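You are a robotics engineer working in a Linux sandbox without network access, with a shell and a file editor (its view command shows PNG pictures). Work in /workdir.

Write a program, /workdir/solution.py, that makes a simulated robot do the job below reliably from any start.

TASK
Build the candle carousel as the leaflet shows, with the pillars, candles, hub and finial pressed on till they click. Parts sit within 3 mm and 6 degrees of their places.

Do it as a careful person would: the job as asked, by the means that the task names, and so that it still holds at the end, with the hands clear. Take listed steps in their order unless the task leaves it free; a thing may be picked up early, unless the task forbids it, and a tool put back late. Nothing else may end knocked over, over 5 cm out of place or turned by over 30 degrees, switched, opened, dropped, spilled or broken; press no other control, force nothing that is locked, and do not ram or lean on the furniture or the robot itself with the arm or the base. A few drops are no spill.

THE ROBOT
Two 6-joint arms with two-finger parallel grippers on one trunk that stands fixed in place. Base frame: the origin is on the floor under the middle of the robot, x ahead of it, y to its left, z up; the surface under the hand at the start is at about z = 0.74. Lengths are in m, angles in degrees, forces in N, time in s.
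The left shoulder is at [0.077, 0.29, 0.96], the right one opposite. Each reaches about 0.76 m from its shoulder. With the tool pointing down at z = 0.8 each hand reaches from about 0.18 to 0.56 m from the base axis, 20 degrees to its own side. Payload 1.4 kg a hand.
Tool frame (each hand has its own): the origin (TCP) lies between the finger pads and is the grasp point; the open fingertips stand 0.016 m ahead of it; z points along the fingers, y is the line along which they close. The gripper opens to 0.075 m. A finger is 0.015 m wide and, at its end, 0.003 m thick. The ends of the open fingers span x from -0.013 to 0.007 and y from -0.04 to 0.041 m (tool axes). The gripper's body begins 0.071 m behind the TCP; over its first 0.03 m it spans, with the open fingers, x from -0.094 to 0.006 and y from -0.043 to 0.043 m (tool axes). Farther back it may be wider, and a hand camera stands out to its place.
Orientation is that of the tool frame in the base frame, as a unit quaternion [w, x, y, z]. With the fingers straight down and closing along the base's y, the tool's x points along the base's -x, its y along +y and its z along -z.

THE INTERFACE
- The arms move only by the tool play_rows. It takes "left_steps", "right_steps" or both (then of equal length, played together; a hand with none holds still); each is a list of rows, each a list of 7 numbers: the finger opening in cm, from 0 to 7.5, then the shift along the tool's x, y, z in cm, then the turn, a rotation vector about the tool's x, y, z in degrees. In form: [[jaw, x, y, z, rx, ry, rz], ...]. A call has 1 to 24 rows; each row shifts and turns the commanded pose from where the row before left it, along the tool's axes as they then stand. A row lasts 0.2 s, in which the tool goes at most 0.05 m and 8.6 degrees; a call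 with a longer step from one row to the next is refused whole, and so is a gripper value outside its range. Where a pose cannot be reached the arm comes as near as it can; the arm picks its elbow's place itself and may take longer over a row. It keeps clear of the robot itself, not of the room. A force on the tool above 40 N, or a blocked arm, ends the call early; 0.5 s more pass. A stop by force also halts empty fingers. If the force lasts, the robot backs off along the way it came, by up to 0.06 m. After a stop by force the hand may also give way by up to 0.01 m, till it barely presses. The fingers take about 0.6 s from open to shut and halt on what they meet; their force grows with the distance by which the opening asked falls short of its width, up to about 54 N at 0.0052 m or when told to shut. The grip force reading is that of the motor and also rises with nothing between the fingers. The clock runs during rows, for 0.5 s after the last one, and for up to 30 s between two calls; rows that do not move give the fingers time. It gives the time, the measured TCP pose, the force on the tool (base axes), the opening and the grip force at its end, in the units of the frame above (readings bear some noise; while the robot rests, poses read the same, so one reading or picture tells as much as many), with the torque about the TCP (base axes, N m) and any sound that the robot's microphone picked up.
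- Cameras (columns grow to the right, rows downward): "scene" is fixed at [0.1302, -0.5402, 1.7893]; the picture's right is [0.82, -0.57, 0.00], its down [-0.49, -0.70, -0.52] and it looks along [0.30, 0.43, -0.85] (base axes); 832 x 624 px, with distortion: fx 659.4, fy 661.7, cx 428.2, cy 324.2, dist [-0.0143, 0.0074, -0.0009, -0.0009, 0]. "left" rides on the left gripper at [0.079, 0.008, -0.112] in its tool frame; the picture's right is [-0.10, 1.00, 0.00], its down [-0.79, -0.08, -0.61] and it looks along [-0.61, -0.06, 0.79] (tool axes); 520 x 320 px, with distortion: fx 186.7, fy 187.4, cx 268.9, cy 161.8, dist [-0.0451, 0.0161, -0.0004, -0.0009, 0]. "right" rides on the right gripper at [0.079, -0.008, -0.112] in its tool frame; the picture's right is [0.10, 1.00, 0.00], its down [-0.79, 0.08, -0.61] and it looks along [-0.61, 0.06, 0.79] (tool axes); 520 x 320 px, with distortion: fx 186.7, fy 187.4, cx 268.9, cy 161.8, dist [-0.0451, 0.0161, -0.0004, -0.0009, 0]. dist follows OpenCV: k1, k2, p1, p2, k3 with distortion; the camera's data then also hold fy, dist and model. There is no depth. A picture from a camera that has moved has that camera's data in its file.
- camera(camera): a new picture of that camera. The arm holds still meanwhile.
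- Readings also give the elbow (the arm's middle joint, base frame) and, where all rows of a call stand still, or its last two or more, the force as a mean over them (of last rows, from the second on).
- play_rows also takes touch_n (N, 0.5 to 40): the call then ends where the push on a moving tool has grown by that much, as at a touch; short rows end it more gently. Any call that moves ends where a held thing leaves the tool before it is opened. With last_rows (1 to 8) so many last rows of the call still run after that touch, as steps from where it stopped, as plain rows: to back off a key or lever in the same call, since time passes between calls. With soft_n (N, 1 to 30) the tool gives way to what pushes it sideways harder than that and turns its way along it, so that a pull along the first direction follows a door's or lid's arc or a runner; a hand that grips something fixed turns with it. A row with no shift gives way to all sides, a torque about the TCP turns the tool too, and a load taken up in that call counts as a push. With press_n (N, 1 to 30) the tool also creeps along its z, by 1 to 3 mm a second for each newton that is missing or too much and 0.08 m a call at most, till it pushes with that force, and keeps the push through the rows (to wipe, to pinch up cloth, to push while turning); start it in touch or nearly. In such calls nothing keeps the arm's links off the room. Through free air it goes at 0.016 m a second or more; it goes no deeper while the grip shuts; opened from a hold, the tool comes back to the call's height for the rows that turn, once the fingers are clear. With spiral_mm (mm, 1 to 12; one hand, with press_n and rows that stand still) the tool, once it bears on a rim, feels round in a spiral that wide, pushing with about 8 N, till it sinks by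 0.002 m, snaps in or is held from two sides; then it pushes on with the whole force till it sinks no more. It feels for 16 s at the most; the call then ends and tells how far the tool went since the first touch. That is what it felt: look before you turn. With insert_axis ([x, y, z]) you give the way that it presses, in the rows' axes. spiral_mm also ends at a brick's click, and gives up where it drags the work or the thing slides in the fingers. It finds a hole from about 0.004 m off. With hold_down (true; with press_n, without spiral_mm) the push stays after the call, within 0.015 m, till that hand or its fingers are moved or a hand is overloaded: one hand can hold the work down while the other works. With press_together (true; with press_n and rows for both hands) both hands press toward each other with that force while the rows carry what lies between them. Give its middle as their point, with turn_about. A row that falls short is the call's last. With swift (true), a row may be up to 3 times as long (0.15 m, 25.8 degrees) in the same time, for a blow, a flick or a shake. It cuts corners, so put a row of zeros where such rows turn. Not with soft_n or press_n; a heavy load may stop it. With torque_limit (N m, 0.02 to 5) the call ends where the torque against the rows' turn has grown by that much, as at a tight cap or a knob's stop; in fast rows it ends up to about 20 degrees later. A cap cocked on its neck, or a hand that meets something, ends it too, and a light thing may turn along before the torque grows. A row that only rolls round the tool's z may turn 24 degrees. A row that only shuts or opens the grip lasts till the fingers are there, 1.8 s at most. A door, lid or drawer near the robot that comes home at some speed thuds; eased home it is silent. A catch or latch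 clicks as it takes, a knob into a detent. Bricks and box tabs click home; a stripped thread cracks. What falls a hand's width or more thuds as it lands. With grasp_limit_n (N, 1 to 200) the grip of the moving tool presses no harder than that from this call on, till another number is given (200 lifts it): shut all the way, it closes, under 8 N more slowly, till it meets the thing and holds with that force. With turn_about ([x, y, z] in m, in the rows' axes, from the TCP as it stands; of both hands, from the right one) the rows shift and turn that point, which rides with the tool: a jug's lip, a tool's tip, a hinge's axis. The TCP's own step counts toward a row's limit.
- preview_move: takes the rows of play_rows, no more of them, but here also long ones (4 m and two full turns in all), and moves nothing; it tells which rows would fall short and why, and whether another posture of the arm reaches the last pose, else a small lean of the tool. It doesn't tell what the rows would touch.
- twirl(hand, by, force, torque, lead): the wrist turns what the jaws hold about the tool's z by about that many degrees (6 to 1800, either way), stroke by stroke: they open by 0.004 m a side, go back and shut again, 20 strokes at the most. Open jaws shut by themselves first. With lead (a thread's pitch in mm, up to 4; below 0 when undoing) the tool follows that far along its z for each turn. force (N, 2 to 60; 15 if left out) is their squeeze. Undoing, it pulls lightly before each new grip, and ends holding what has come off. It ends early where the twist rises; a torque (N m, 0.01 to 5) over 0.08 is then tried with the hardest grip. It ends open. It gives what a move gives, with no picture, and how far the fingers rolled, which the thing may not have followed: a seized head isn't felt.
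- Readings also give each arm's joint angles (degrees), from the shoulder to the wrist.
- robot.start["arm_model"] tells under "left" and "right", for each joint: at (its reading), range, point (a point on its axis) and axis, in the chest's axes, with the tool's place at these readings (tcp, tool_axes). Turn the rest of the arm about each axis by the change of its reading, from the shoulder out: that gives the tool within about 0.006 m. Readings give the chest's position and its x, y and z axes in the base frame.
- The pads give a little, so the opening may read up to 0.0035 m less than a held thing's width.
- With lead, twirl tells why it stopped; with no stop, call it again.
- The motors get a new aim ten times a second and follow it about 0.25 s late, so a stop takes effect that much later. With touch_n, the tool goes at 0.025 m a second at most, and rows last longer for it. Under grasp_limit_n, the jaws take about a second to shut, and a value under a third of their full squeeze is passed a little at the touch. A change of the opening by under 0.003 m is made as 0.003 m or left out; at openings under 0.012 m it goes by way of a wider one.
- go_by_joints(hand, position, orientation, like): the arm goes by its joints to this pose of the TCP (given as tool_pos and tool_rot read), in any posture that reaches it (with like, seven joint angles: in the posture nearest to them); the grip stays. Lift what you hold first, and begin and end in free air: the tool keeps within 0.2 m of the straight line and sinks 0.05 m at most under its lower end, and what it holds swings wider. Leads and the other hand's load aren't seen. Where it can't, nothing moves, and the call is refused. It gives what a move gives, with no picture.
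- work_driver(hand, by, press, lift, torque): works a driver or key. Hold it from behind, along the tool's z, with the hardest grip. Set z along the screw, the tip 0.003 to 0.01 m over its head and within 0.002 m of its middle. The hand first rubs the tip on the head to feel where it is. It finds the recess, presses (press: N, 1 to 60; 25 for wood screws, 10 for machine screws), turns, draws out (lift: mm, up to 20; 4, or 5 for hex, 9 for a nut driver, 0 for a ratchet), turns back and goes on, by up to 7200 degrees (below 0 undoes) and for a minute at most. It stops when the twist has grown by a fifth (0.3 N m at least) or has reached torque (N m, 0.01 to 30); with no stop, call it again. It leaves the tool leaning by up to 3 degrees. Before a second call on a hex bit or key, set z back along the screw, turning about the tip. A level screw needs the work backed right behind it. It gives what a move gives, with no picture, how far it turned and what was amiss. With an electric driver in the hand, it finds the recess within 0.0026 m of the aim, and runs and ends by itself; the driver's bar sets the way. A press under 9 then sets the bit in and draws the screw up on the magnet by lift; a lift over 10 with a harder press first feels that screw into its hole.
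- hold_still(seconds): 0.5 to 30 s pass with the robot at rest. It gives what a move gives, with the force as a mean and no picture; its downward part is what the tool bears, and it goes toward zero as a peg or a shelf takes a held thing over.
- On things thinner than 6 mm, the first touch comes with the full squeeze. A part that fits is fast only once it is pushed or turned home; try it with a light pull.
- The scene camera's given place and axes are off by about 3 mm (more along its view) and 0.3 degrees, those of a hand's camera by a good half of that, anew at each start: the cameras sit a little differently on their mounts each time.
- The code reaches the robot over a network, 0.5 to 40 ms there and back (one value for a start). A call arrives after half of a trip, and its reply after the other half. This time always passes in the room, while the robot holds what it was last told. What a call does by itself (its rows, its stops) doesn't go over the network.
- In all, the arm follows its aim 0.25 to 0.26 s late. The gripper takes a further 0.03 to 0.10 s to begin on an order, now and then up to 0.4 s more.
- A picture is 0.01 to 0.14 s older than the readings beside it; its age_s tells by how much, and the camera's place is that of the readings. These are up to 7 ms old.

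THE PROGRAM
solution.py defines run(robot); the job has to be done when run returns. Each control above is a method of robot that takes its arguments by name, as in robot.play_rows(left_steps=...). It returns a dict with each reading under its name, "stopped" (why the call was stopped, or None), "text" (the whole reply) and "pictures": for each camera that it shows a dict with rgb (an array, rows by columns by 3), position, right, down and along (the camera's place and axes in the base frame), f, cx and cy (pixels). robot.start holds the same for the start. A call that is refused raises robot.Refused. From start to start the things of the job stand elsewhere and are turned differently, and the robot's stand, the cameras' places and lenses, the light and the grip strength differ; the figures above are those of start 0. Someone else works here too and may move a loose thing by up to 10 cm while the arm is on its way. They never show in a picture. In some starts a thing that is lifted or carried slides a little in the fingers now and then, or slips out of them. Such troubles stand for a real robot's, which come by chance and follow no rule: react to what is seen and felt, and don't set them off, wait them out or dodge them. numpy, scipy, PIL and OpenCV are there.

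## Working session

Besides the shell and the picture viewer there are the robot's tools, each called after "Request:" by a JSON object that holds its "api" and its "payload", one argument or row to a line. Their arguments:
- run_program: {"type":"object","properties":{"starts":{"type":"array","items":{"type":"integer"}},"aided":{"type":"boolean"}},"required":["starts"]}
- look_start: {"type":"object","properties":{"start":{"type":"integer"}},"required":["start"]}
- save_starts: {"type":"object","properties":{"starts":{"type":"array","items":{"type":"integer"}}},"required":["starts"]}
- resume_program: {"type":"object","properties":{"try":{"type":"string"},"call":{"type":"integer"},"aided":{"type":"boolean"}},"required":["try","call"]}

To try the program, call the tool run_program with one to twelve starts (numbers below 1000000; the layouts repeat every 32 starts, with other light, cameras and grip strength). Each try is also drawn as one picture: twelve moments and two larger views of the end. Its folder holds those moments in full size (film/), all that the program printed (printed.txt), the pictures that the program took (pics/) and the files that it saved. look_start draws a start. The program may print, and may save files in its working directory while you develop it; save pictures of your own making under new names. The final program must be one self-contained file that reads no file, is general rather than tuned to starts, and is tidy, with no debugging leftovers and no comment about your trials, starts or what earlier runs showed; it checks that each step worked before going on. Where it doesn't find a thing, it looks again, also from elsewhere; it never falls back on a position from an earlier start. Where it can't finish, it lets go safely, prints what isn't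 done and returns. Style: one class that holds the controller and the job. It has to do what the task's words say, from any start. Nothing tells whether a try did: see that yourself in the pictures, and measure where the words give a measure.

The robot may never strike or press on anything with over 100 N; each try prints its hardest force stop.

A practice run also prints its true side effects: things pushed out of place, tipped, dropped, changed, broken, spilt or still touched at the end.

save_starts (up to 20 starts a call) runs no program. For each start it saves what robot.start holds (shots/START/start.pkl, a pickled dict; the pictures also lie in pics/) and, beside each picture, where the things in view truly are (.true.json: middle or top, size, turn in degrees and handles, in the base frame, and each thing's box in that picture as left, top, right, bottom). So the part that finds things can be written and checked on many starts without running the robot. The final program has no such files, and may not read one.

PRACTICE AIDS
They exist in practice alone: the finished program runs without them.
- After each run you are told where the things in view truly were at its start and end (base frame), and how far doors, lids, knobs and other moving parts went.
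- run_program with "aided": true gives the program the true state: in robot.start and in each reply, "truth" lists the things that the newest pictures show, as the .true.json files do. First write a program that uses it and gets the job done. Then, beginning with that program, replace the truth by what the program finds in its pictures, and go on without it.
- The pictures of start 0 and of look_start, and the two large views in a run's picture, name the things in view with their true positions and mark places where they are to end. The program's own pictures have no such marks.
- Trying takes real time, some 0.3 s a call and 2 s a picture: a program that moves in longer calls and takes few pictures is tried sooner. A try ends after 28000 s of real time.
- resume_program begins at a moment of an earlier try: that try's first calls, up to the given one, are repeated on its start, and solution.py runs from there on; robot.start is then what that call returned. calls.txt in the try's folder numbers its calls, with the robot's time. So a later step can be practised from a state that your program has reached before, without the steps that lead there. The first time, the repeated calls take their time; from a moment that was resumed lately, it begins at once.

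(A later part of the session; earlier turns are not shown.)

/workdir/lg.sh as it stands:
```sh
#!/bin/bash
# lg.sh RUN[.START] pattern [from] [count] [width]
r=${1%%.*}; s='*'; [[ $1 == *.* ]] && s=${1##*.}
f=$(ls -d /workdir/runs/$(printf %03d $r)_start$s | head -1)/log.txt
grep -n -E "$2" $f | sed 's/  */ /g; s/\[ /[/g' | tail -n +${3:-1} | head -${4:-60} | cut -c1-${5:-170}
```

```bash
cd /workdir; for s in 25 89 73 80 16 19; do echo == $s; grep -E 'STEP|CATCH|WAIT|caught|pick vane|TROUBLE|SIGHT vane|DOUBT vane|RELEASED vane|load.*vane' runs/055_start$s/log.txt | grep -v 'new \[' | sed 's/  */ /g' | cut -c1-130 | head -48; done
```

```text
== 25
[0] STEP survey
[0] pick vane [ 22.6 -34.2 0. 0. -0. 18.6] 3 57 59
[0] pick vane [-10.9 -39.5 0. -0. 0. 18.6] 3 53 56
[0] pick vane [-38.3 -14.7 0. -0. 0. 18.6] 3 55 57
[0] pick vane [0. 0. 0. 0. 0. 0.] 3 0 64
[0] CATCH [622.5 207.3 752.3] rate 2.2 cost 6.5 due 35.7 left [ 0.7 0.1 -0.7] [0.3 0.8 0.5]
[16] DOUBT vane 0.00/28 -0.75 0.75 [708.6 394.7 752.1]
[16] DOUBT vane 0.58/70 0.50 1.00 [596.7 235.9 752.5]
[16] DOUBT vane 0.02/184 -0.37 1.00 [595.4 253.9 752.7]
[16] SIGHT vane 0.98 was 0.00 [551.7 214.6 750.1] False [-156.9 -180.1 -2. ]
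[16] SIGHT vane 1.14 was 0.58 [589.7 236.9 752.8] False [-6.9 1.1 0.3]
[16] caught up [-7.3 1.3 0.5] [589.9 237.1 752.8] lead 8.5
[46] DOUBT vane 0.00/18 -0.00 0.23 [551.3 213.8 751.1]
[61] RELEASED vane 0.84/80 [-0.6 -2.8 -1.6] tilt 0.5
[61] STEP survey
[61] pick vane [ 1.6 -1.2 0. -0. -0. 0.9] 3 2 5
[61] pick vane [0. 0. 0. 0. 0. 0.] 3 0 15
[61] pick vane [0. 0. 0. 0. 0. 0.] 3 0 19
[106] STEP turntable
[139] STEP tree
[179] STEP tree
[213] DOUBT vane 0.00/45 -0.01 0.67 [550.9 213.2 752. ]
[226] STEP tree
[226] DOUBT vane 0.57/65 0.54 0.98 [393.3 296.7 764.7]
[226] DOUBT vane 0.17/19 0.03 0.34 [550.9 213.3 752. ]
[266] STEP pillar
== 89
[0] STEP survey
[0] pick vane [-40.5 -16.1 0. -0. 0. 19.8] 3 51 55
[0] pick vane [-11.3 -42.1 0. -0. -0. 19.8] 3 56 59
[0] pick vane [0. 0. 0. 0. 0. 0.] 3 0 69
[0] pick vane [ 22.6 -34.2 0. 0. -0. 18.6] 3 58 61
[0] CATCH [604.2 221.6 753.2] rate 2.2 cost 4.6 due 30.1 left [ 0.4 0.3 -0.9] [0.2 0.9 0.4]
[16] DOUBT vane 0.02/107 -0.43 1.00 [592.8 249.2 752.7]
[16] SIGHT vane 1.24 was 0.02 [553.2 212.6 748.2] False [-39.6 -36.6 -4.5]
[16] caught up [-1.9 1.5 -1.6] [582.9 256.7 751.6] lead 8.6
[37] DOUBT vane 0.60/36 0.14 0.97 [393.1 294.4 764.4]
[37] DOUBT vane 0.01/69 -0.86 1.00 [707.7 391. 752.8]
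[37] SIGHT vane 1.24 was 0.01 [823. 348.8 752. ] False [115.3 -42.2 -0.8]
[46] DOUBT vane 0.05/65 -0.21 0.99 [822.9 348.7 752. ]
[46] SIGHT vane 1.29 was 0.05 [866.9 363.9 753. ] False [44. 15.2 1. ]
[53] RELEASED vane 0.78/106 [-1.5 2. 0.9] tilt 0.6
[53] STEP survey
[53] DOUBT vane 0.09/68 -0.05 1.00 [866.9 363.9 752.9]
[53] SIGHT vane 1.30 was 0.09 [895.5 385.6 752.8] False [28.6 21.7 -0.1]
[53] pick vane [0. 0. 0. 0. 0. 0.] 3 0 17
[53] pick vane [0. 0. 0. 0. 0. 0.] 3 0 5
[53] pick vane [ 5.7 6.5 0. -0. -0. 3.9] 3 32 32
[60] DOUBT vane 0.18/62 0.33 1.00 [901.3 392.1 752.6]
[60] SIGHT vane 1.30 was 0.18 [911.7 405.5 752.8] False [10.4 13.4 0.2]
[65] DOUBT vane 0.31/58 0.38 1.00 [911.6 405.6 752.3]
[65] SIGHT vane 1.26 was 0.31 [920.6 424.9 752.6] False [ 9. 19.2 0.3]
[70] DOUBT vane 0.17/30 -0.11 0.48 [920.8 425.2 752.6]
[70] SIGHT vane 0.91 was 0.17 [927.9 446.2 752.5] False [ 7.1 21. -0. ]
[79] DOUBT vane 0.22/27 0.03 0.83 [927.9 446.6 752. ]
[79] SIGHT vane 1.10 was 0.22 [929.5 485.1 753.4] False [ 1.6 38.5 1.4]
[104] STEP turntable
[104] pick vane [0. 0. 0. 0. 0. 0.] 3 0 47
[140] STEP tree
[179] STEP tree
[212] DOUBT vane 0.41/37 0.08 0.84 [551.1 211.1 751.7]
[226] STEP tree
[226] DOUBT vane 0.00/35 -0.01 0.59 [551.1 211.1 751.7]
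[265] STEP pillar
== 73
[0] STEP survey
[0] pick vane [ 22.2 -39. 0. 0. 0. 20.4] 3 56 59
[0] pick vane [-26.4 36.3 0. 0. 0. 20.4] 3 57 60
[0] pick vane [0. 0. 0. 0. 0. 0.] 3 0 69
[0] CATCH [676.5 369.4 753. ] rate 2.2 cost 2.8 due 24.3 left [ 0.7 0.1 -0.7] [0.4 0.8 0.5]
[17] DOUBT vane 0.42/92 0.84 1.00 [647.7 383.8 753.5]
[17] DOUBT vane 0.02/94 -0.03 0.03 [671.9 314.1 752.5]
[17] DOUBT vane 0.48/12 0.01 0.02 [456.8 592. 752.1]
[17] caught up [ 0.5 -0.3 0.5] [647.7 383.8 753.5] lead 7.8
[17] TROUBLE the vane has crept out of the jaws' way
[17] STEP survey
[17] DOUBT vane 0.07/57 -0.28 1.00 [672. 314.2 752.4]
[17] SIGHT vane 1.26 was 0.07 [636.3 342.3 751.5] False [-35.7 28.1 -1. ]
[17] pick vane [0. 0. 0. 0. 0. 0.] 3 0 2
[17] pick vane [-9.3 3.7 0. 0. 0. 4.5] 3 34 36
[17] pick vane [0. 0. 0. 0. 0. 0.] 3 0 42
[31] DOUBT vane 0.08/65 0.21 1.00 [682.2 367.5 753.5]
[31] DOUBT vane 0.09/60 -0.19 1.00 [627.1 346. 751.4]
[31] SIGHT vane 1.24 was 0.09 [589.5 354.1 752. ] False [-37.5 8.1 0.6]
[31] SIGHT vane 1.19 was 0.08 [699.1 359.1 752.1] False [16.9 -8.4 -1.4]
[36] DOUBT vane 0.44/46 0.42 0.73 [589.6 354. 751.9]
[36] SIGHT vane 1.10 was 0.44 [575. 353.2 753. ] False [-14.6 -0.9 1.1]
[42] DOUBT vane 0.06/34 0.00 0.26 [699.1 359.1 752.2]
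[47] DOUBT vane 0.01/69 -0.64 1.00 [699.1 359.1 752.2]
[47] SIGHT vane 1.21 was 0.01 [775.1 368.3 751.2] False [76.1 9.2 -1. ]
[54] DOUBT vane 0.39/33 0.00 1.00 [775.2 368.4 751.2]
[54] SIGHT vane 0.95 was 0.39 [801.2 378.7 754.1] False [26. 10.4 2.9]
[71] DOUBT vane 0.17/24 -0.41 0.41 [802.6 379.4 754.2]
[79] STEP turntable
[79] DOUBT vane 0.03/32 0.07 0.26 [850.3 487.2 752.5]
[79] pick vane [0. 0. 0. 0. 0. 0.] 3 0 37
[79] pick vane [-5. 30.1 0. -0. 0. 13.8] 3 24 27
[79] WAIT [620.9 556.3 752.5] cost 2.5 due 135.6
[79] STEP turntable
[79] DOUBT vane 0.00/29 -0.20 0.21 [845.3 517.3 752.5]
[148] STEP tree
[148] DOUBT vane 0.03/60 -0.64 1.00 [663.6 600.8 752.4]
[148] SIGHT vane 1.28 was 0.03 [608.4 548.1 752.7] False [-55.2 -52.7 0.3]
[148] pick vane [-10.1 -25.9 0. -0. -0. 12.6] 3 55 57
[148] CATCH [598.7 455.7 752.8] rate 2.2 cost 0.6 due 170.3 left [ 0.6 0.4 -0.7] [0. 0.9 0.5]
[169] caught up [-0.2 1.8 -2.1] [598.4 457.9 750.7] lead 7.2
[215] pick vane [0. 0. 7.6 0. 0. 0. ] 0 4 4
[215] RELEASED vane 0.14/31 [0.1 0.1 7.3] tilt 0.6
[215] DOUBT vane 0.53/85 0.05 0.89 [393.7 340. 764.5]
[215] STEP tree
[215] pick vane [0. 0. 0. 0. 0. 0.] 3 0 49
[233] DOUBT vane 0.19/15 0.41 0.98 [375.5 227.8 751.4]
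[233] DOUBT vane 0.36/22 0.15 0.70 [394.2 340.2 764.5]
== 80
[0] STEP survey
[0] pick vane [0. 0. 0. 0. 0. 0.] 3 0 66
[0] pick vane [41.7 10.1 0. -0. -0. 19.5] 3 68 71
[0] pick vane [0. 0. 0. 0. 0. 0.] 3 0 65
[19] DOUBT vane 0.04/71 -0.21 1.00 [823.9 258.8 752. ]
[19] SIGHT vane 1.23 was 0.04 [860.1 278.8 752.3] False [36.2 19.9 0.3]
[34] DOUBT vane 0.00/40 -0.29 0.29 [860.2 278.8 752.3]
[70] STEP turntable
[70] DOUBT vane 0.01/82 -0.83 1.00 [904.4 396.4 751.6]
[70] SIGHT vane 1.25 was 0.01 [845.4 486.6 753. ] False [-59. 90.2 1.4]
[70] pick vane [-24. 11.1 0. -0. 0. 12. ] 3 57 60
[70] CATCH [704.4 479.3 753.1] rate 2.1 cost 3.3 due 102.3 left [ 0.7 0.7 -0.2] [-0.6 0.7 0.3]
[81] DOUBT vane 0.54/130 0.88 1.00 [737.7 498. 752.9]
[81] SIGHT vane 0.99 was 0.54 [736.4 500.6 753.5] False [-1.3 2.6 0.5]
[81] caught up [-1.5 3.4 0.5] [736.2 500.6 753.6] lead 7.5
[120] RELEASED vane 0.51/67 [2.2 1.5 1.5] tilt 0.6
[120] DOUBT vane 0.51/67 0.56 1.00 [352.3 523.7 752.5]
[120] STEP turntable
[120] pick vane [0. 0. 0. 0. 0. 0.] 3 0 25
[190] STEP tree
[229] STEP tree
[252] DOUBT vane 0.10/74 0.01 0.98 [355.4 342.7 764.6]
[252] DOUBT vane 0.05/42 -0.01 0.96 [525.9 215.8 764.6]
[264] STEP tree
[264] DOUBT vane 0.10/58 0.00 0.98 [355.4 342.7 764.6]
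[264] DOUBT vane 0.43/33 0.03 0.96 [525.8 215.7 764.6]
[304] DOUBT vane 0.52/28 0.14 0.39 [377.3 193.7 764.6]
[304] STEP pillar
== 16
[0] STEP survey
[0] pick vane [39.5 10.7 0. 0. 0. 18.6] 3 71 74
[0] pick vane [0. 0. 0. 0. 0. 0.] 3 0 74
[0] pick vane [0. 0. 0. 0. 0. 0.] 3 0 73
[18] DOUBT vane 0.03/71 -0.16 1.00 [830.7 268.7 751.6]
[18] SIGHT vane 1.26 was 0.03 [863.6 287.5 752.8] False [32.9 18.8 1.2]
[24] DOUBT vane 0.17/65 0.25 1.00 [863.6 287.5 752.8]
[24] SIGHT vane 1.29 was 0.17 [880. 306.9 753.6] False [16.4 19.3 0.9]
[30] DOUBT vane 0.09/71 0.09 0.96 [880.3 306.9 753.6]
[30] SIGHT vane 1.20 was 0.09 [898.3 330.7 753.6] False [18. 23.8 0. ]
[35] DOUBT vane 0.22/45 0.25 1.00 [898.3 330.3 754. ]
[35] SIGHT vane 1.21 was 0.22 [903.7 353.2 753.5] False [ 5.3 22.9 -0.5]
[42] DOUBT vane 0.43/28 0.39 0.77 [902.9 353.3 753.2]
[42] SIGHT vane 1.13 was 0.43 [903.7 384.6 754.2] False [ 0.8 31.3 1. ]
[59] STEP turntable
[59] DOUBT vane 0.08/84 0.22 1.00 [908.7 381.3 755.4]
[59] SIGHT vane 1.27 was 0.08 [908.8 406.6 751.4] False [ 0.1 25.2 -4. ]
[59] pick vane [0. 0. 0. 0. 0. 0.] 3 0 62
[102] STEP tree
[140] STEP tree
[160] DOUBT vane 0.55/53 0.18 0.98 [359.7 353.7 764.7]
[160] DOUBT vane 0.14/58 -0.01 0.96 [529.6 226.4 764.5]
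[174] STEP tree
[174] DOUBT vane 0.24/45 0.06 0.98 [359.7 353.7 764.7]
[174] DOUBT vane 0.43/58 0.08 0.96 [529.5 226.4 764.5]
[221] STEP pillar
== 19
[0] STEP survey
[0] pick vane [0. 0. 0. 0. 0. 0.] 3 0 64
[0] pick vane [ 17.9 -36.8 0. 0. 0. 18.6] 3 56 60
[0] pick vane [0. 0. 0. 0. 0. 0.] 3 0 50
[0] pick vane [0. 0. 0. 0. 0. 0.] 3 0 80
[0] pick vane [0. 0. 0. 0. 0. 0.] 3 0 31
[0] CATCH [732.9 247.3 753.2] rate 2.2 cost 7.6 due 29.7 left [-0.1 -0.3 -0.9] [ 0.9 -0.3 -0. ]
[16] DOUBT vane 0.60/224 0.94 1.00 [696.5 260.5 750.3]
[16] SIGHT vane 1.02 was 0.60 [691.9 260.3 752. ] False [-4.5 -0.2 1.7]
[16] caught up [-4.7 -0.4 -1.6] [692.4 260. 751.6] lead 7.7
[35] TROUBLE the jaws missed the vane
[35] STEP survey
[84] STEP turntable
[84] pick vane [0. 0. 0. 0. 0. 0.] 3 0 56
[120] STEP tree
[145] DOUBT vane 0.37/72 0.15 1.00 [663.9 231.6 750.7]
[145] DOUBT vane 0.49/34 0.12 1.00 [426.7 197.7 759.7]
[159] STEP tree
[159] DOUBT vane 0.52/53 0.10 0.99 [663.8 231.7 750.7]
[159] DOUBT vane 0.55/39 0.17 1.00 [426.6 197.8 759.7]
[174] DOUBT vane 0.59/38 0.29 0.52 [376.6 362.9 764.6]
[203] STEP tree
[229] STEP tree
[229] DOUBT vane 0.05/23 0.02 1.00 [426.8 197.9 759.6]
[265] STEP pillar
```

```bash
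cd /workdir; export OMP_NUM_THREADS=1; ./lg.sh 53.21 '.' 1 400 200 | awk -F: '$1>=75 && $1<=125' | cut -c1-200; time python3 -c "import job"
```

```text
75:[117] LOOK 18 right moved [-0.2 -1.7 -1.1 -0. -0.2 -0.1] 2.56s leaf 0.13/73 base 0.46/47 pill 0.43/101 tree 0.24/63 tree 0.23/36 vane 0.00/103
76:[117] RELEASED vane 0.00/103 [0. 0. 0.] tilt 0.0
77:[117] DOUBT leaflet 0.13/73 0.00 0.01 [649.6 -13.6 743.1]
78:[117] DOUBT base 0.46/47 0.02 0.27 [374.1 -10.8 740.1]
79:[117] DOUBT pillar 0.43/101 0.15 0.53 [335.7 -178. 749.6]
80:[117] SIGHT vane 1.02 new [433.1 -381.2 752.1] False 
81:[117] DOUBT tree 0.24/63 0.71 1.00 [252.1 -311.3 744.5]
82:[117] DOUBT tree 0.23/36 0.39 0.58 [164. -281.6 745.1]
83:[117] DOUBT finial 0.53/15 0.21 0.40 [180.1 -15.5 747.4]
85:[117] CHECKPOINT c49 call 49 real 250 robot 51
86:[117] STEP turntable
87:[117] LOOK 19 scene moved [0.1 -0.1 0.2 0. 0. 0. ] 2.93s 
88:[117] DOUBT finial 0.60/17 0.48 1.00 [180.1 -15.5 747.5]
89:[117] LOOK 20 scene moved [0.2 -0.2 0.2 0. 0. 0. ] 3.20s 
90:[117] MOVE finial left cost 8.4 from [180. -15.5 747.5] to table [251.8 492.1 747.8] grip [0. 0. 20.] [0.9 0. -0.3] [0. 1. 0.]
91:[149] LOOK 21 left moved [0.8 2.1 -2.8 0.4 0.4 0.1] 2.54s 
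92:[149] confirm finial 0.68/42 True [-0.4 0.2 0. ] [0. -0. -0.3]
93:[151] LOOK 22 left moved [-0. -0.5 -0.2 -0. -0. 0. ] 1.85s fini 0.52/59 fing 0.50/86
94:[151] near 0.52/59
95:[156] shut 17.6 18.6 [-1.7 1. -0.7]
96:[157] LOOK 23 left moved [-1.1 -0.6 -0.3 -0.1 0.1 -0.2] 1.42s fini 0.69/39
97:[157] load 0.69/39
98:[164] LOOK 24 left moved [-1.6 0.5 -0.2 -0.1 0.5 0. ] 1.51s hub 0.38/91 fini 0.79/43
99:[164] load 0.79/43
100:[164] LOOK 25 scene moved [0.1 0. 0.2 -0. 0. -0. ] 3.59s 
101:[170] LOOK 26 left moved [-0.4 0.9 -0.6 0.1 0.1 0.1] 1.18s hub 0.46/124
102:[170] RELEASED finial 0.92/47 [0.1 1.3 0.7] tilt 0.3
103:[170] DOUBT hub 0.46/124 0.75 1.00 [195.1 94.2 739.8]
105:[170] CHECKPOINT c74 call 74 real 342 robot 75
106:[170] STEP turntable
107:[170] LOOK 27 scene moved [0.1 0. 0.1 0. 0. -0. ] 4.07s 
108:[170] MOVE turntable right cost 0.5 from [238.4 -532.2 739.8] to base [374.2 -10.9 744.3] grip [0. 0. 100.] [-0.5 0. -0.9] [0. 1. 0.]
109:[181] LOOK 28 right moved [0.2 -0.2 -1.1 0.1 -0.1 -0.1] 1.33s rack 0.55/52 vane 0.00/31 tree 0.42/42 tree 0.43/31 tree 0.44/47
110:[181] DOUBT rack 0.55/52 0.02 0.05 [284.3 -234. 739.8]
111:[181] DOUBT vane 0.00/31 -0.13 0.46 [173.3 -492.5 753. ]
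112:[181] DOUBT tree 0.42/42 0.84 1.00 [151.5 -387.6 757.3]
113:[181] DOUBT tree 0.43/31 0.67 0.75 [252.2 -311.4 744.4]
114:[181] DOUBT tree 0.44/47 0.92 1.00 [161.4 -281.7 746.4]
115:[181] SIGHT tree 0.75 was 0.44 [164.8 -281.9 747.1] False [3.4 -0.2 0.7]
116:[181] SIGHT tree 0.75 was 0.42 [152.1 -385.9 754.3] False [0.6 1.7 -2.9]
117:[181] confirm turntable 0.88/133 True [-0.1 0.2 0.2] [0. 0. 0.]
118:[185] LOOK 29 right moved [-0.2 -0.3 -0.4 0.1 0.1 -0.1] 2.10s rack 0.54/30 vane 0.00/25 tree 0.47/52 tree 0.42/31
119:[185] near 0.88/139
120:[187] shut 14.1 14.2 [-0. 1.1 -1. ]
121:[188] LOOK 30 right moved [0.3 0.3 -0.4 -0. -0.1 0. ] 1.15s turn 0.86/143 tree 0.54/51 tree 0.48/43 tree 0.41/49
122:[188] load 0.86/143
123:[199] LOOK 31 right moved [-0.1 -1.3 -0.1 -0.1 -0.3 -0. ] 3.60s bloc 0.52/27 turn 0.88/151 tree 0.06/39 tree 0.44/27
124:[199] load 0.88/151
125:[199] LOOK 32 scene moved [0.2 -0.1 0.2 0. 0. 0. ] 3.88s pill 0.47/18 cand 0.20/16 turn 0.13/41 pill 0.29/45 pill 0.16/38 rack 0.48/115 vane 0.01/61
real	0m1.589s
user	0m1.007s
sys	0m0.277s
```

View /workdir/runs/053_start21/film.png

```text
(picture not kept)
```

```bash
cd /workdir; export OMP_NUM_THREADS=1; ./lg.sh 53.21 '.' 1 1000 170 | awk -F'[][]' '($2>=256 && $2<=281) || ($2>=402 && $2<=545)' | grep -v -E 'DOUBT (rack|vane|pill|cand|leaf|base|fini|hub|bloc|yoke|tray)' | cut -c1-170 | head -90
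```

```text
172:[256] LOOK 42 right moved [-1.6 1.4 -0.4 0.1 -0. 0.3] 1.86s tray 0.53/120 cand 0.45/22
173:[256] RELEASED tree 0.56/67 [-0.1 -0.1 -1.2] tilt 0.9
177:[256] CHECKPOINT c135 call 135 real 472 robot 120
178:[256] STEP tree
179:[256] LOOK 43 scene moved [0.1 -0.1 0.1 0. 0. 0. ] 3.43s yoke 0.34/141 bloc 0.44/53
182:[256] MOVE tree right cost 11.9 from [163. -283.2 748.7] to table [418.6 -191.1 755.3] grip [0. 0. 45.] [0.7 -0.6 -0.4] askew turns 0.026 [0.6 0.8 -0.1]
183:[270] LOOK 44 right moved [0.4 0.8 0.1 0.1 0.2 0.1] 1.39s tree 0.19/18 tree 0.07/20
184:[270] DOUBT tree 0.19/18 0.13 1.00 [152.7 -385.9 754.9]
185:[270] DOUBT tree 0.07/20 0.17 1.00 [163. -283.2 748.7]
186:[270] confirm tree 0.07/20 True [0. -0. 0.] [-0.1 0.1 0. ]
187:[273] LOOK 45 right moved [0.4 0.4 -0.1 0. 0.1 0. ] 1.29s bloc 0.50/82 fing 0.44/89 fing 0.22/83
188:[273] near 0.00/0
189:[276] gentle 0.0
190:[277] shut 0.0 0.0 [-2.9 -2.6 6.1]
191:[280] TROUBLE the jaws missed the tree
193:[280] CHECKPOINT c146 call 146 real 520 robot 130
194:[280] STEP tree
195:[280] LOOK 46 scene moved [0. -0. 0.1 0. 0. -0. ] 2.02s vane 0.26/41
197:[280] MOVE tree right cost 9.7 from [152.7 -385.9 754.9] to table [460.2 -176.2 755.3] grip [0. 0. 30.] [-1. 0.2 -0. ] askew turns 0.075 [-0.2 -1. -0. ]
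266:[402] LOOK 69 left moved [-0.7 -1.2 -0.4 -0.2 -0.1 -0.2] 2.47s 
267:[402] RELEASED tree 0.68/87 [-0.1 -0. 1.4] tilt 0.2
269:[402] CHECKPOINT c231 call 231 real 708 robot 201
270:[402] STEP tree
271:[402] LOOK 70 scene moved [0.1 -0. 0.1 0. 0. 0. ] 1.40s 
272:[402] LOOK 71 scene moved [0.1 -0. 0.1 0. 0. 0. ] 2.09s 
273:[402] SEARCH tree [462.4 -177.9 740. ] right
274:[420] LOOK 72 right moved [0.2 -0.8 0.6 -0. -0.2 0.1] 1.78s 
276:[420] SEARCH tree [454.8 -172.3 740. ] right
277:[422] LOOK 73 right moved [0.2 -0.1 -0.1 -0. 0. -0.2] 1.25s 
278:[422] SEARCH tree [264.2 551. 740. ] left
279:[431] LOOK 74 left moved [0.7 0. 0.5 0.2 -0.2 -0.1] 0.67s 
280:[431] SEARCH tree [555.1 -133.6 740. ] right
281:[438] LOOK 75 right moved [-0.7 0.9 -0.8 -0. 0.1 0.2] 1.39s 
282:[438] SIGHT tree 0.75 new [157.5 -296.9 746.8] False 
284:[438] CHECKPOINT c245 call 245 real 741 robot 218
285:[438] STEP tree
286:[438] LOOK 76 scene moved [0.1 -0. 0.1 0. 0. -0. ] 2.89s 
288:[438] MOVE tree right cost 13.0 from [157.7 -297.4 746.8] to table [538.3 30. 755.3] grip [0. 0. 45.] [-0.7 0.3 -0.6] askew turns 0.075 [-0.6 -0.8 0.3]
289:[453] LOOK 77 right moved [0.6 0.3 -0. 0. 0.2 -0.2] 0.31s pill 0.30/19 fing 0.53/103
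291:[453] confirm tree 0.00/0 True [0. 0. 0.] [0. 0. 0.]
292:[455] LOOK 78 right moved [-0.1 -0.2 -0.2 0. 0. -0.1] 0.20s rack 0.06/47 bloc 0.26/27 fing 0.04/92 fing 0.32/74
293:[455] near 0.00/0
294:[460] gentle 0.0
295:[462] shut 0.0 0.0 [-3.4 -1.7 6.2]
296:[464] TROUBLE the jaws missed the tree
298:[464] CHECKPOINT c255 call 255 real 784 robot 226
299:[464] STEP tree
300:[464] LOOK 79 scene moved [0.1 -0. 0.1 0. 0. 0. ] 2.75s pill 0.33/22 pill 0.52/35 pill 0.37/29
304:[464] SEARCH tree [157.7 -297.4 740. ] right
305:[469] LOOK 80 right moved [0. -0.1 0.8 -0. 0. -0.1] 1.52s 
306:[469] SIGHT tree 0.74 new [155.2 -289.9 746.9] False 
308:[469] CHECKPOINT c258 call 258 real 794 robot 229
309:[469] STEP tree
310:[469] LOOK 81 scene moved [0.1 -0. 0.1 0. 0. 0. ] 1.81s pill 0.00/27 pill 0.34/34 pill 0.03/37
314:[469] MOVE tree right cost 11.7 from [155. -290.3 746.9] to table [574.5 -108.3 755.3] grip [0. 0. 45.] [-0.8 -0. -0.6] askew turns 0.075 [0.1 -1. -0.1]
315:[483] LOOK 82 right moved [0.7 -0.4 0.4 -0.1 0.1 0.1] 1.14s hub 0.36/60 vane 0.45/22
318:[483] SIGHT vane 0.78 was 0.45 [392.4 690.8 750.4] False [-1. -1.2 1.7]
319:[483] DOUBT tree 0.11/12 -0.01 1.00 [155. -290.4 746.9]
321:[483] confirm tree 0.11/12 True [0. -0.1 0. ] [-0. -0.1 0.4]
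322:[486] LOOK 83 right moved [-0.2 -0.4 0.2 -0.1 0.1 -0.1] 0.61s rack 0.44/86 hub 0.00/21 fing 0.27/95 fing 0.40/78
323:[486] near 0.00/1
324:[492] gentle 0.6
325:[494] shut 0.6 0.0 [-2.6 1.6 5.7]
326:[496] TROUBLE the jaws missed the tree
328:[496] CHECKPOINT c269 call 269 real 836 robot 237
329:[496] STEP tree
330:[496] LOOK 84 scene moved [0.1 -0. 0.1 0. 0. 0. ] 0.93s 
332:[496] SEARCH tree [155. -290.4 740. ] right
333:[500] LOOK 85 right moved [0.3 -0.1 -0.6 -0. -0.3 -0.1] 0.59s 
334:[500] SEARCH tree [130.8 -307.2 740. ] right
335:[502] play r 3 at [167.7 -296.7 907.9] w 75.0 right hand out of reach, approached as far as the arm can: row 1 (row 1: the arm would meet the robot's body; short by 0
336:[502] play r 3 at [167.6 -297. 907.8] w 75.0 right hand out of reach, approached as far as the arm can: row 1 (row 1: the arm would meet the robot's body; short by 0.
337:[503] play r 3 at [167.7 -297. 907.8] w 75.0 right hand out of reach, approached as far as the arm can: row 1 (row 1: the arm would meet the robot's body; short by 0.
338:[503] LOOK 86 scene moved [0.1 -0. 0.1 0. 0. 0. ] 1.71s 
340:[503] SEARCH tree [624.3 -183.3 740. ] right
341:[507] LOOK 87 right moved [-0. -0.9 0.2 0. -0.4 -0.2] 0.83s fing 0.53/110
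342:[507] SEARCH tree [201.2 -251.3 740. ] right
343:[511] LOOK 88 right moved [0.4 0.5 0.1 0. 0.2 0.1] 0.93s 
344:[511] SEARCH tree [37.8 -273.6 740. ] right
345:[511] LOOK 89 scene moved [0. -0. 0. 0. 0. 0.] 1.37s yoke 0.52/128
348:[511] SEARCH tree [252.5 -621.3 740. ] right
349:[516] LOOK 90 right moved [0. 0.1 -0. 0. 0.1 -0.2] 0.17s 
350:[516] SEARCH tree [120.5 -481.4 740. ] right
351:[521] LOOK 91 right moved [0.3 -0. -0.3 0. 0.2 0.3] 1.18s 
352:[521] SEARCH tree [29.7 -250.8 740. ] right
353:[526] LOOK 92 right moved [-0.7 0.2 0.5 -0.4 -0. 0.1] 0.60s fing 0.40/57
354:[526] SEARCH tree [440.7 -644.5 740. ] right
355:[532] LOOK 93 right moved [-0.3 0.6 0. 0. -0.1 -0.1] 0.69s 
356:[532] SEARCH tree [685.1 91.2 740. ] left
357:[542] LOOK 94 left moved [-0. -1. -0.6 -0. -0. -0.1] 0.34s 
```

```bash
cd /workdir; export OMP_NUM_THREADS=1; python3 t_at.py 53.21 4 5 80 0.165 -0.29 0.745 28r 28 44r 44 75r 75 77r 77 80r 80 82r 82 85r 87r 88r 83r 2>&1 | tail -3; cat t_at.py | head -20
```

```text
"""t_at.py RUN.START cols scale width x y z n[r] ... : crops about a world point"""
from dev import *
import glob
_r=(sys.argv[1]+'.*').split('.'); run=glob.glob(f'/workdir/runs/{int(_r[0]):03d}_start{_r[1]}')[0]; cols=int(sys.argv[2]); sc=float(sys.argv[3]); w=int(sys.argv[4]); p=np.array(sys.argv[5:8],float)*MM; ims=[]
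for a in sys.argv[8:]:
    v,th,d=load_look(f'{run}/looks/{int(a.rstrip("r")):03d}.pkl')
    im=draw(v,th,sc,(*project(v,p),w),only=[] if a.endswith('r') else None); cv2.putText(im,a,(3,14),0,.5,(255,255,255)); ims.append(im)
tile(ims,cols)
```

View /workdir/v/m.png

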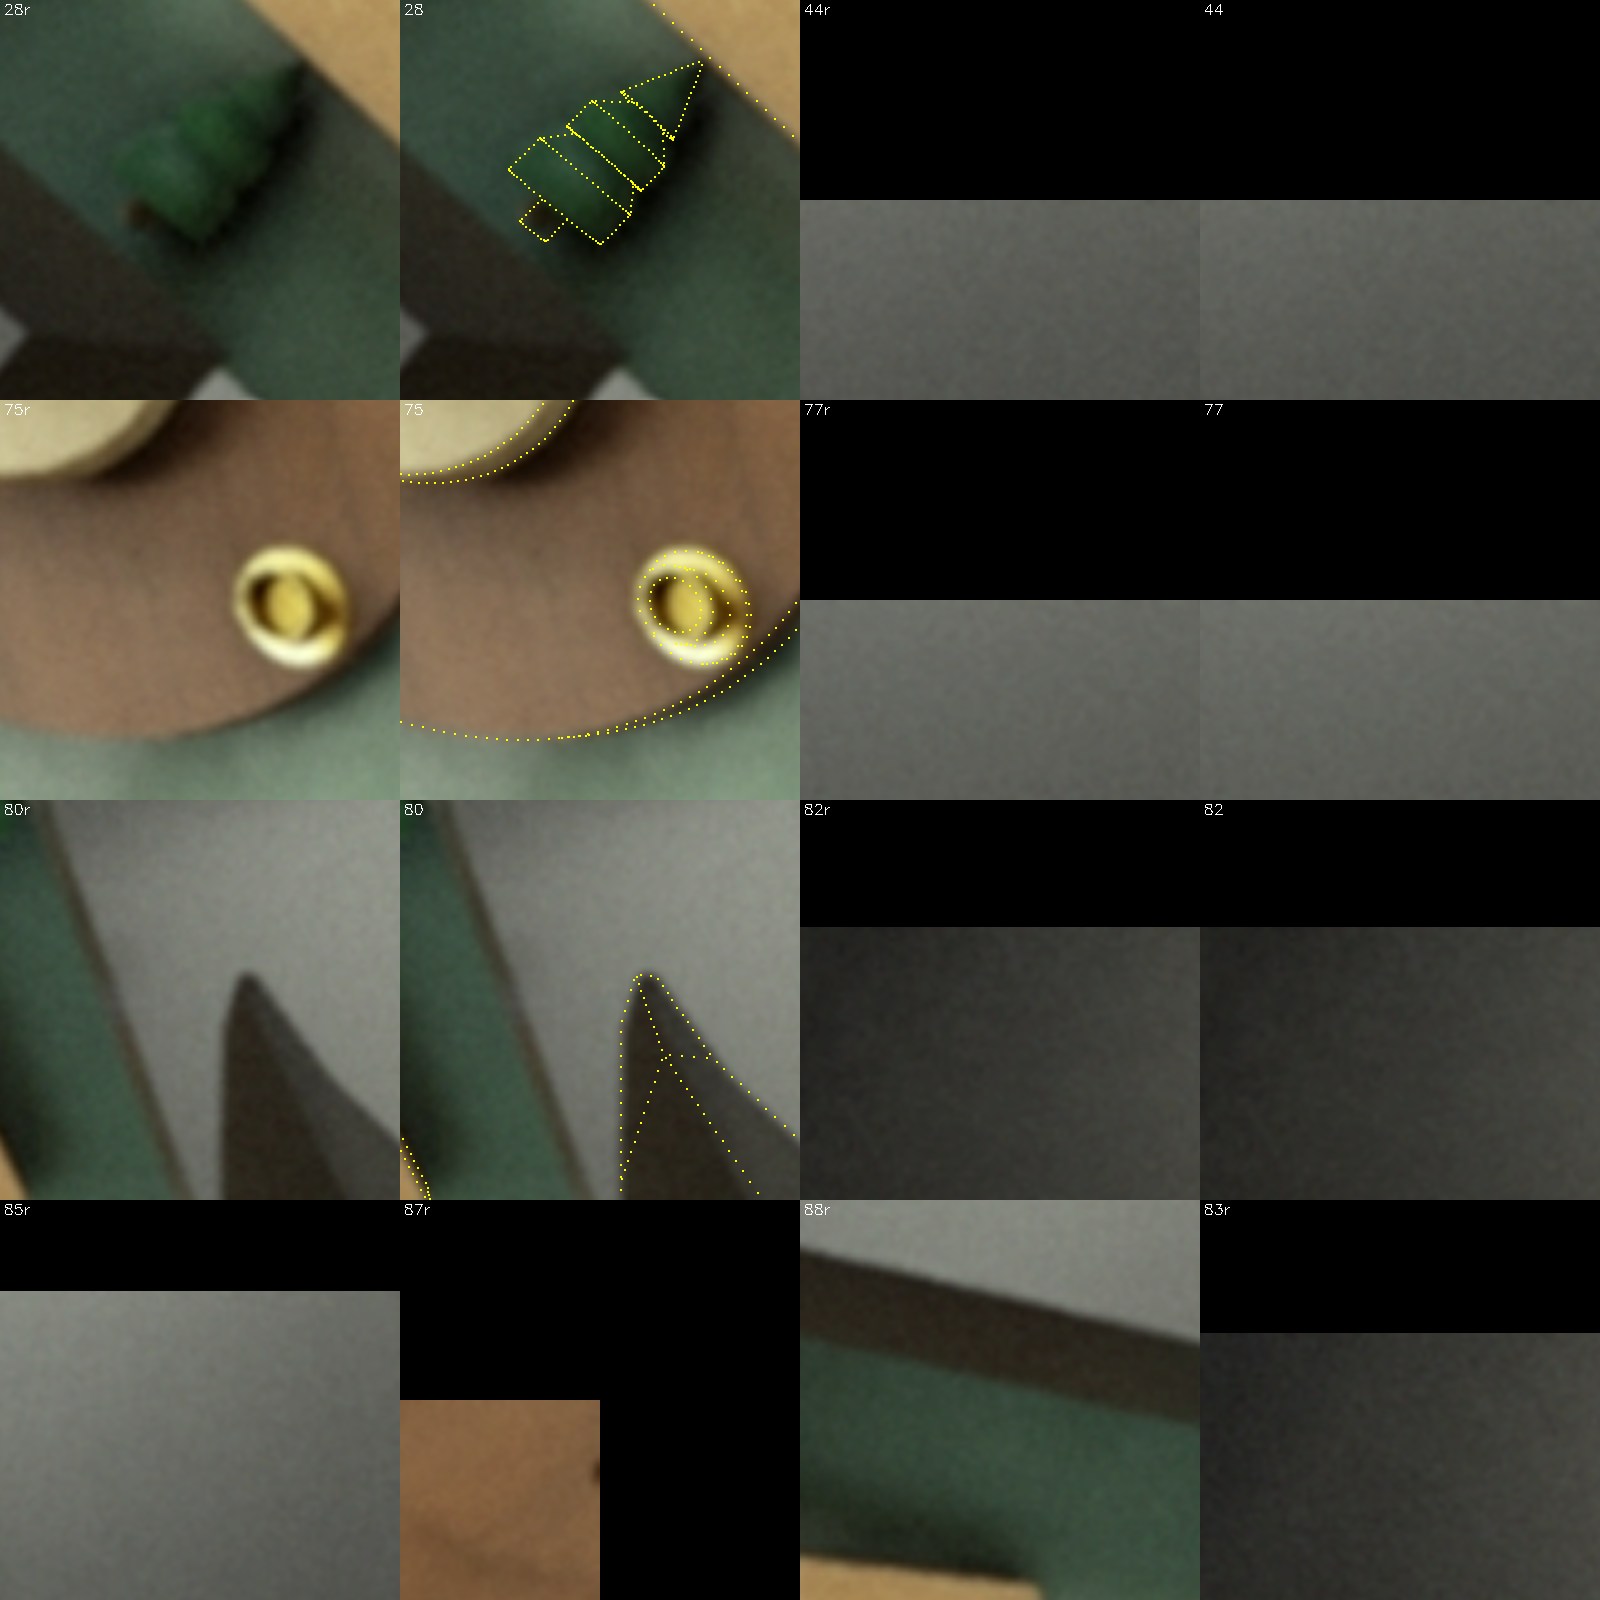

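```bash
cd /workdir; export OMP_NUM_THREADS=1; python3 t_at.py 53.21 4 3.5 110 180 -285 748 28r 28 44r 44 75r 75 77r 77 80r 80 82r 82 85r 87r 88r 83r 2>&1 | tail -3
```

```text
(no output)
```

View /workdir/v/m.png

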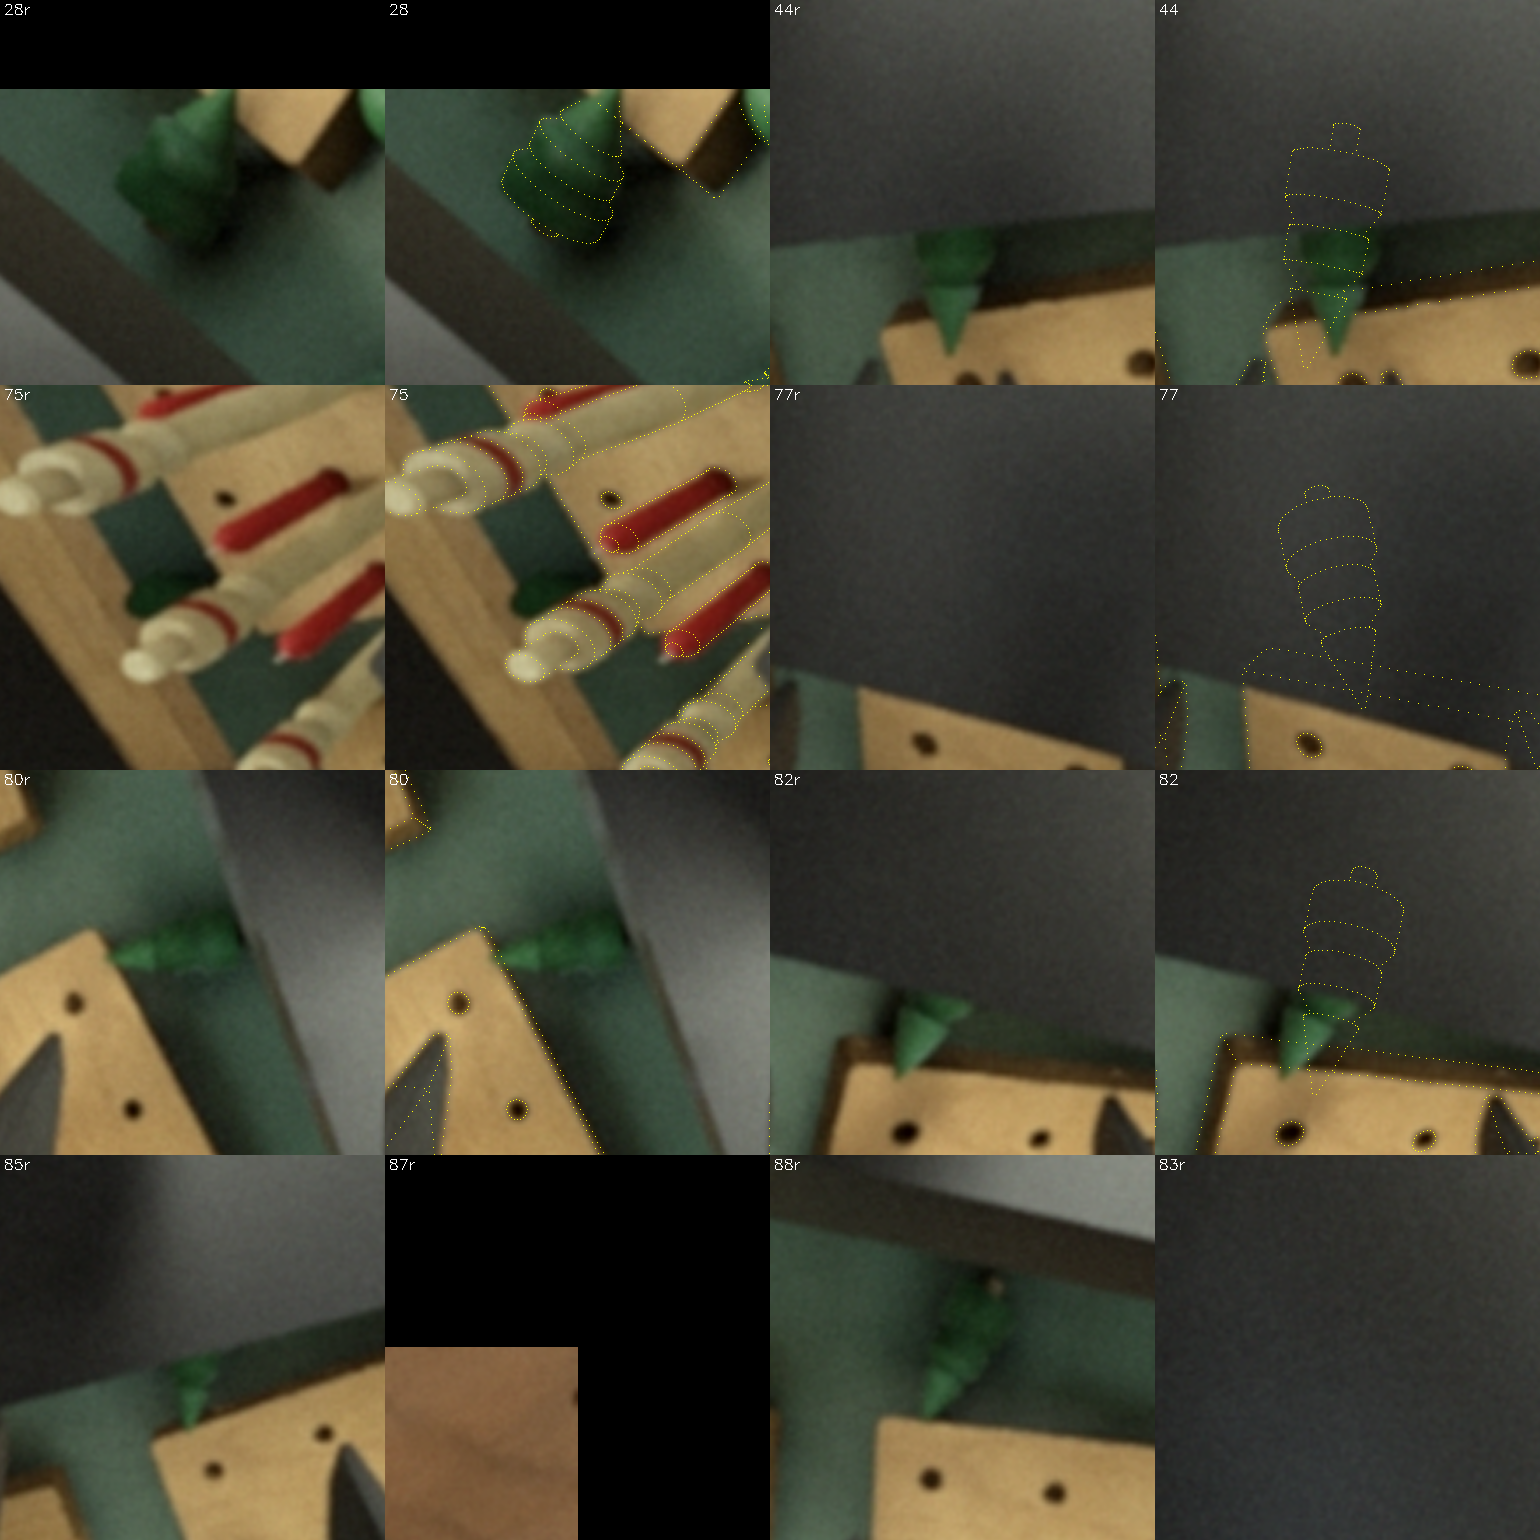

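```bash
cd /workdir; grep -n -B2 -A12 'def surface' src/*.py | head -40; grep -n 'functools.cache' -A1 src/*.py | grep def; ./lg.sh 53.85 'MOVE tree|TROUBLE|shut|gentle' 1 24 200
```

```text
src/d2_detect.py-53-
src/d2_detect.py-54-@functools.cache
src/d2_detect.py:55:def surface(kind):
src/d2_detect.py-56-    """Patches of a thing's outside: middles, materials, and the areas they show toward each of DIRECTIONS."""
src/d2_detect.py-57-    shape, hits = SHAPES[kind], []
src/d2_detect.py-58-    solids = [(shape, pose())] + [(SHAPES["candle"], at) for name, at in SOCKETS["candle"] if name == kind]
src/d2_detect.py-59-    for k, toward in enumerate(DIRECTIONS):
src/d2_detect.py-60-        eye = shape.centre + 5 * toward
src/d2_detect.py-61-        rays = unit(shape.radius * sunflower(1200) @ swing(Z, toward)[:, :2].T - 5 * toward)
src/d2_detect.py-62-        depth, owner, material, _ = cast(solids, eye, rays)
src/d2_detect.py-63-        hits.append(np.c_[eye + np.minimum(depth, 9)[:, None] * rays, material, np.full(len(rays), k)][owner >= 0])
src/d2_detect.py-64-    hits, area = np.vstack(hits), math.pi * shape.radius ** 2 / 1200
src/d2_detect.py-65-    cells = np.c_[hits[:, :3] / math.sqrt(len(hits) * area / len(DIRECTIONS) / 40), hits[:, 3]].round()
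src/d2_detect.py-66-    _, first, cell = np.unique(cells @ [1, 1e2, 1e4, 1e6], return_index=True, return_inverse=True)
src/d2_detect.py-67-    areas = np.zeros((len(DIRECTIONS), len(first)), np.float32)
src/d2_detect.py-55-def surface(kind):
src/e2_grips.py-68-def grip_table(kind):
73:[101] gentle 13.2
74:[103] shut 12.6 13.8 [-0.7 0.3 1. ]
107:[153] shut 17.6 18.6 [0.1 0.4 -1.1]
139:[192] shut 14.2 14.2 [-0.5 0.5 -0.2]
171:[214] MOVE tree right cost 1.4 from [260. -290. 744.5] to turntable [386.5 -22. 768.8] grip [0. 0. 37.] [-0.6 0. -0.8] [0. 1. 0.]
179:[231] shut 20.4 22.0 [-0.6 0.7 0.2]
204:[255] MOVE tree right cost 10.5 from [161.2 -365.6 760.8] to table [474.8 -132. 755.3] grip [0. 0. 22.] [1. 0. -0.] [0. 1. 0.]
211:[279] shut 24.2 24.0 [-1.3 0.9 -0.5]
231:[296] MOVE tree left cost 3.5 from [474.2 -130.7 755.3] to turntable [406.3 33.4 769.1] grip [0. 0. 22.] [-0.8 0. -0.6] [0. 1. 0.]
236:[319] shut 24.4 24.0 [-0.5 0.8 -2.8]
258:[344] MOVE tree right cost 11.5 from [167. -262.1 749. ] to table [217.2 -445.1 755.3] grip [0. 0. 30.] [0.9 -0.1 -0.3] askew turns 0.026 [0.2 1. 0.1]
270:[370] gentle 21.0
271:[372] shut 20.4 0.0 [0.1 0. 9.1]
284:[384] MOVE tree right cost 4.0 from [214.6 -450.2 755.1] to turntable [348.7 23.9 768.9] grip [0. 0. 22.] [0.9 0. -0.5] [0. 1. 0.]
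290:[393] shut 24.4 24.0 [-0.1 0.7 -0.9]
320:[436] shut 15.6 15.8 [-0.4 0.1 -1.1]
349:[485] shut 15.6 15.8 [-0.4 0.5 0.1]
384:[551] shut 15.6 15.8 [-0.4 -0.4 0. ]
419:[614] shut 12.6 13.8 [0.2 -1.2 0.2]
450:[673] shut 12.6 13.8 [0.1 0.4 -0.3]
477:[713] shut 12.6 13.8 [-0. 0.7 -0.3]
503:[761] shut 29.6 29.6 [-1.2 -0.1 -1.2]
532:[797] shut 54.8 56.0 [-0.3 -0.4 -0.4]
559:[840] gentle 9.6
```

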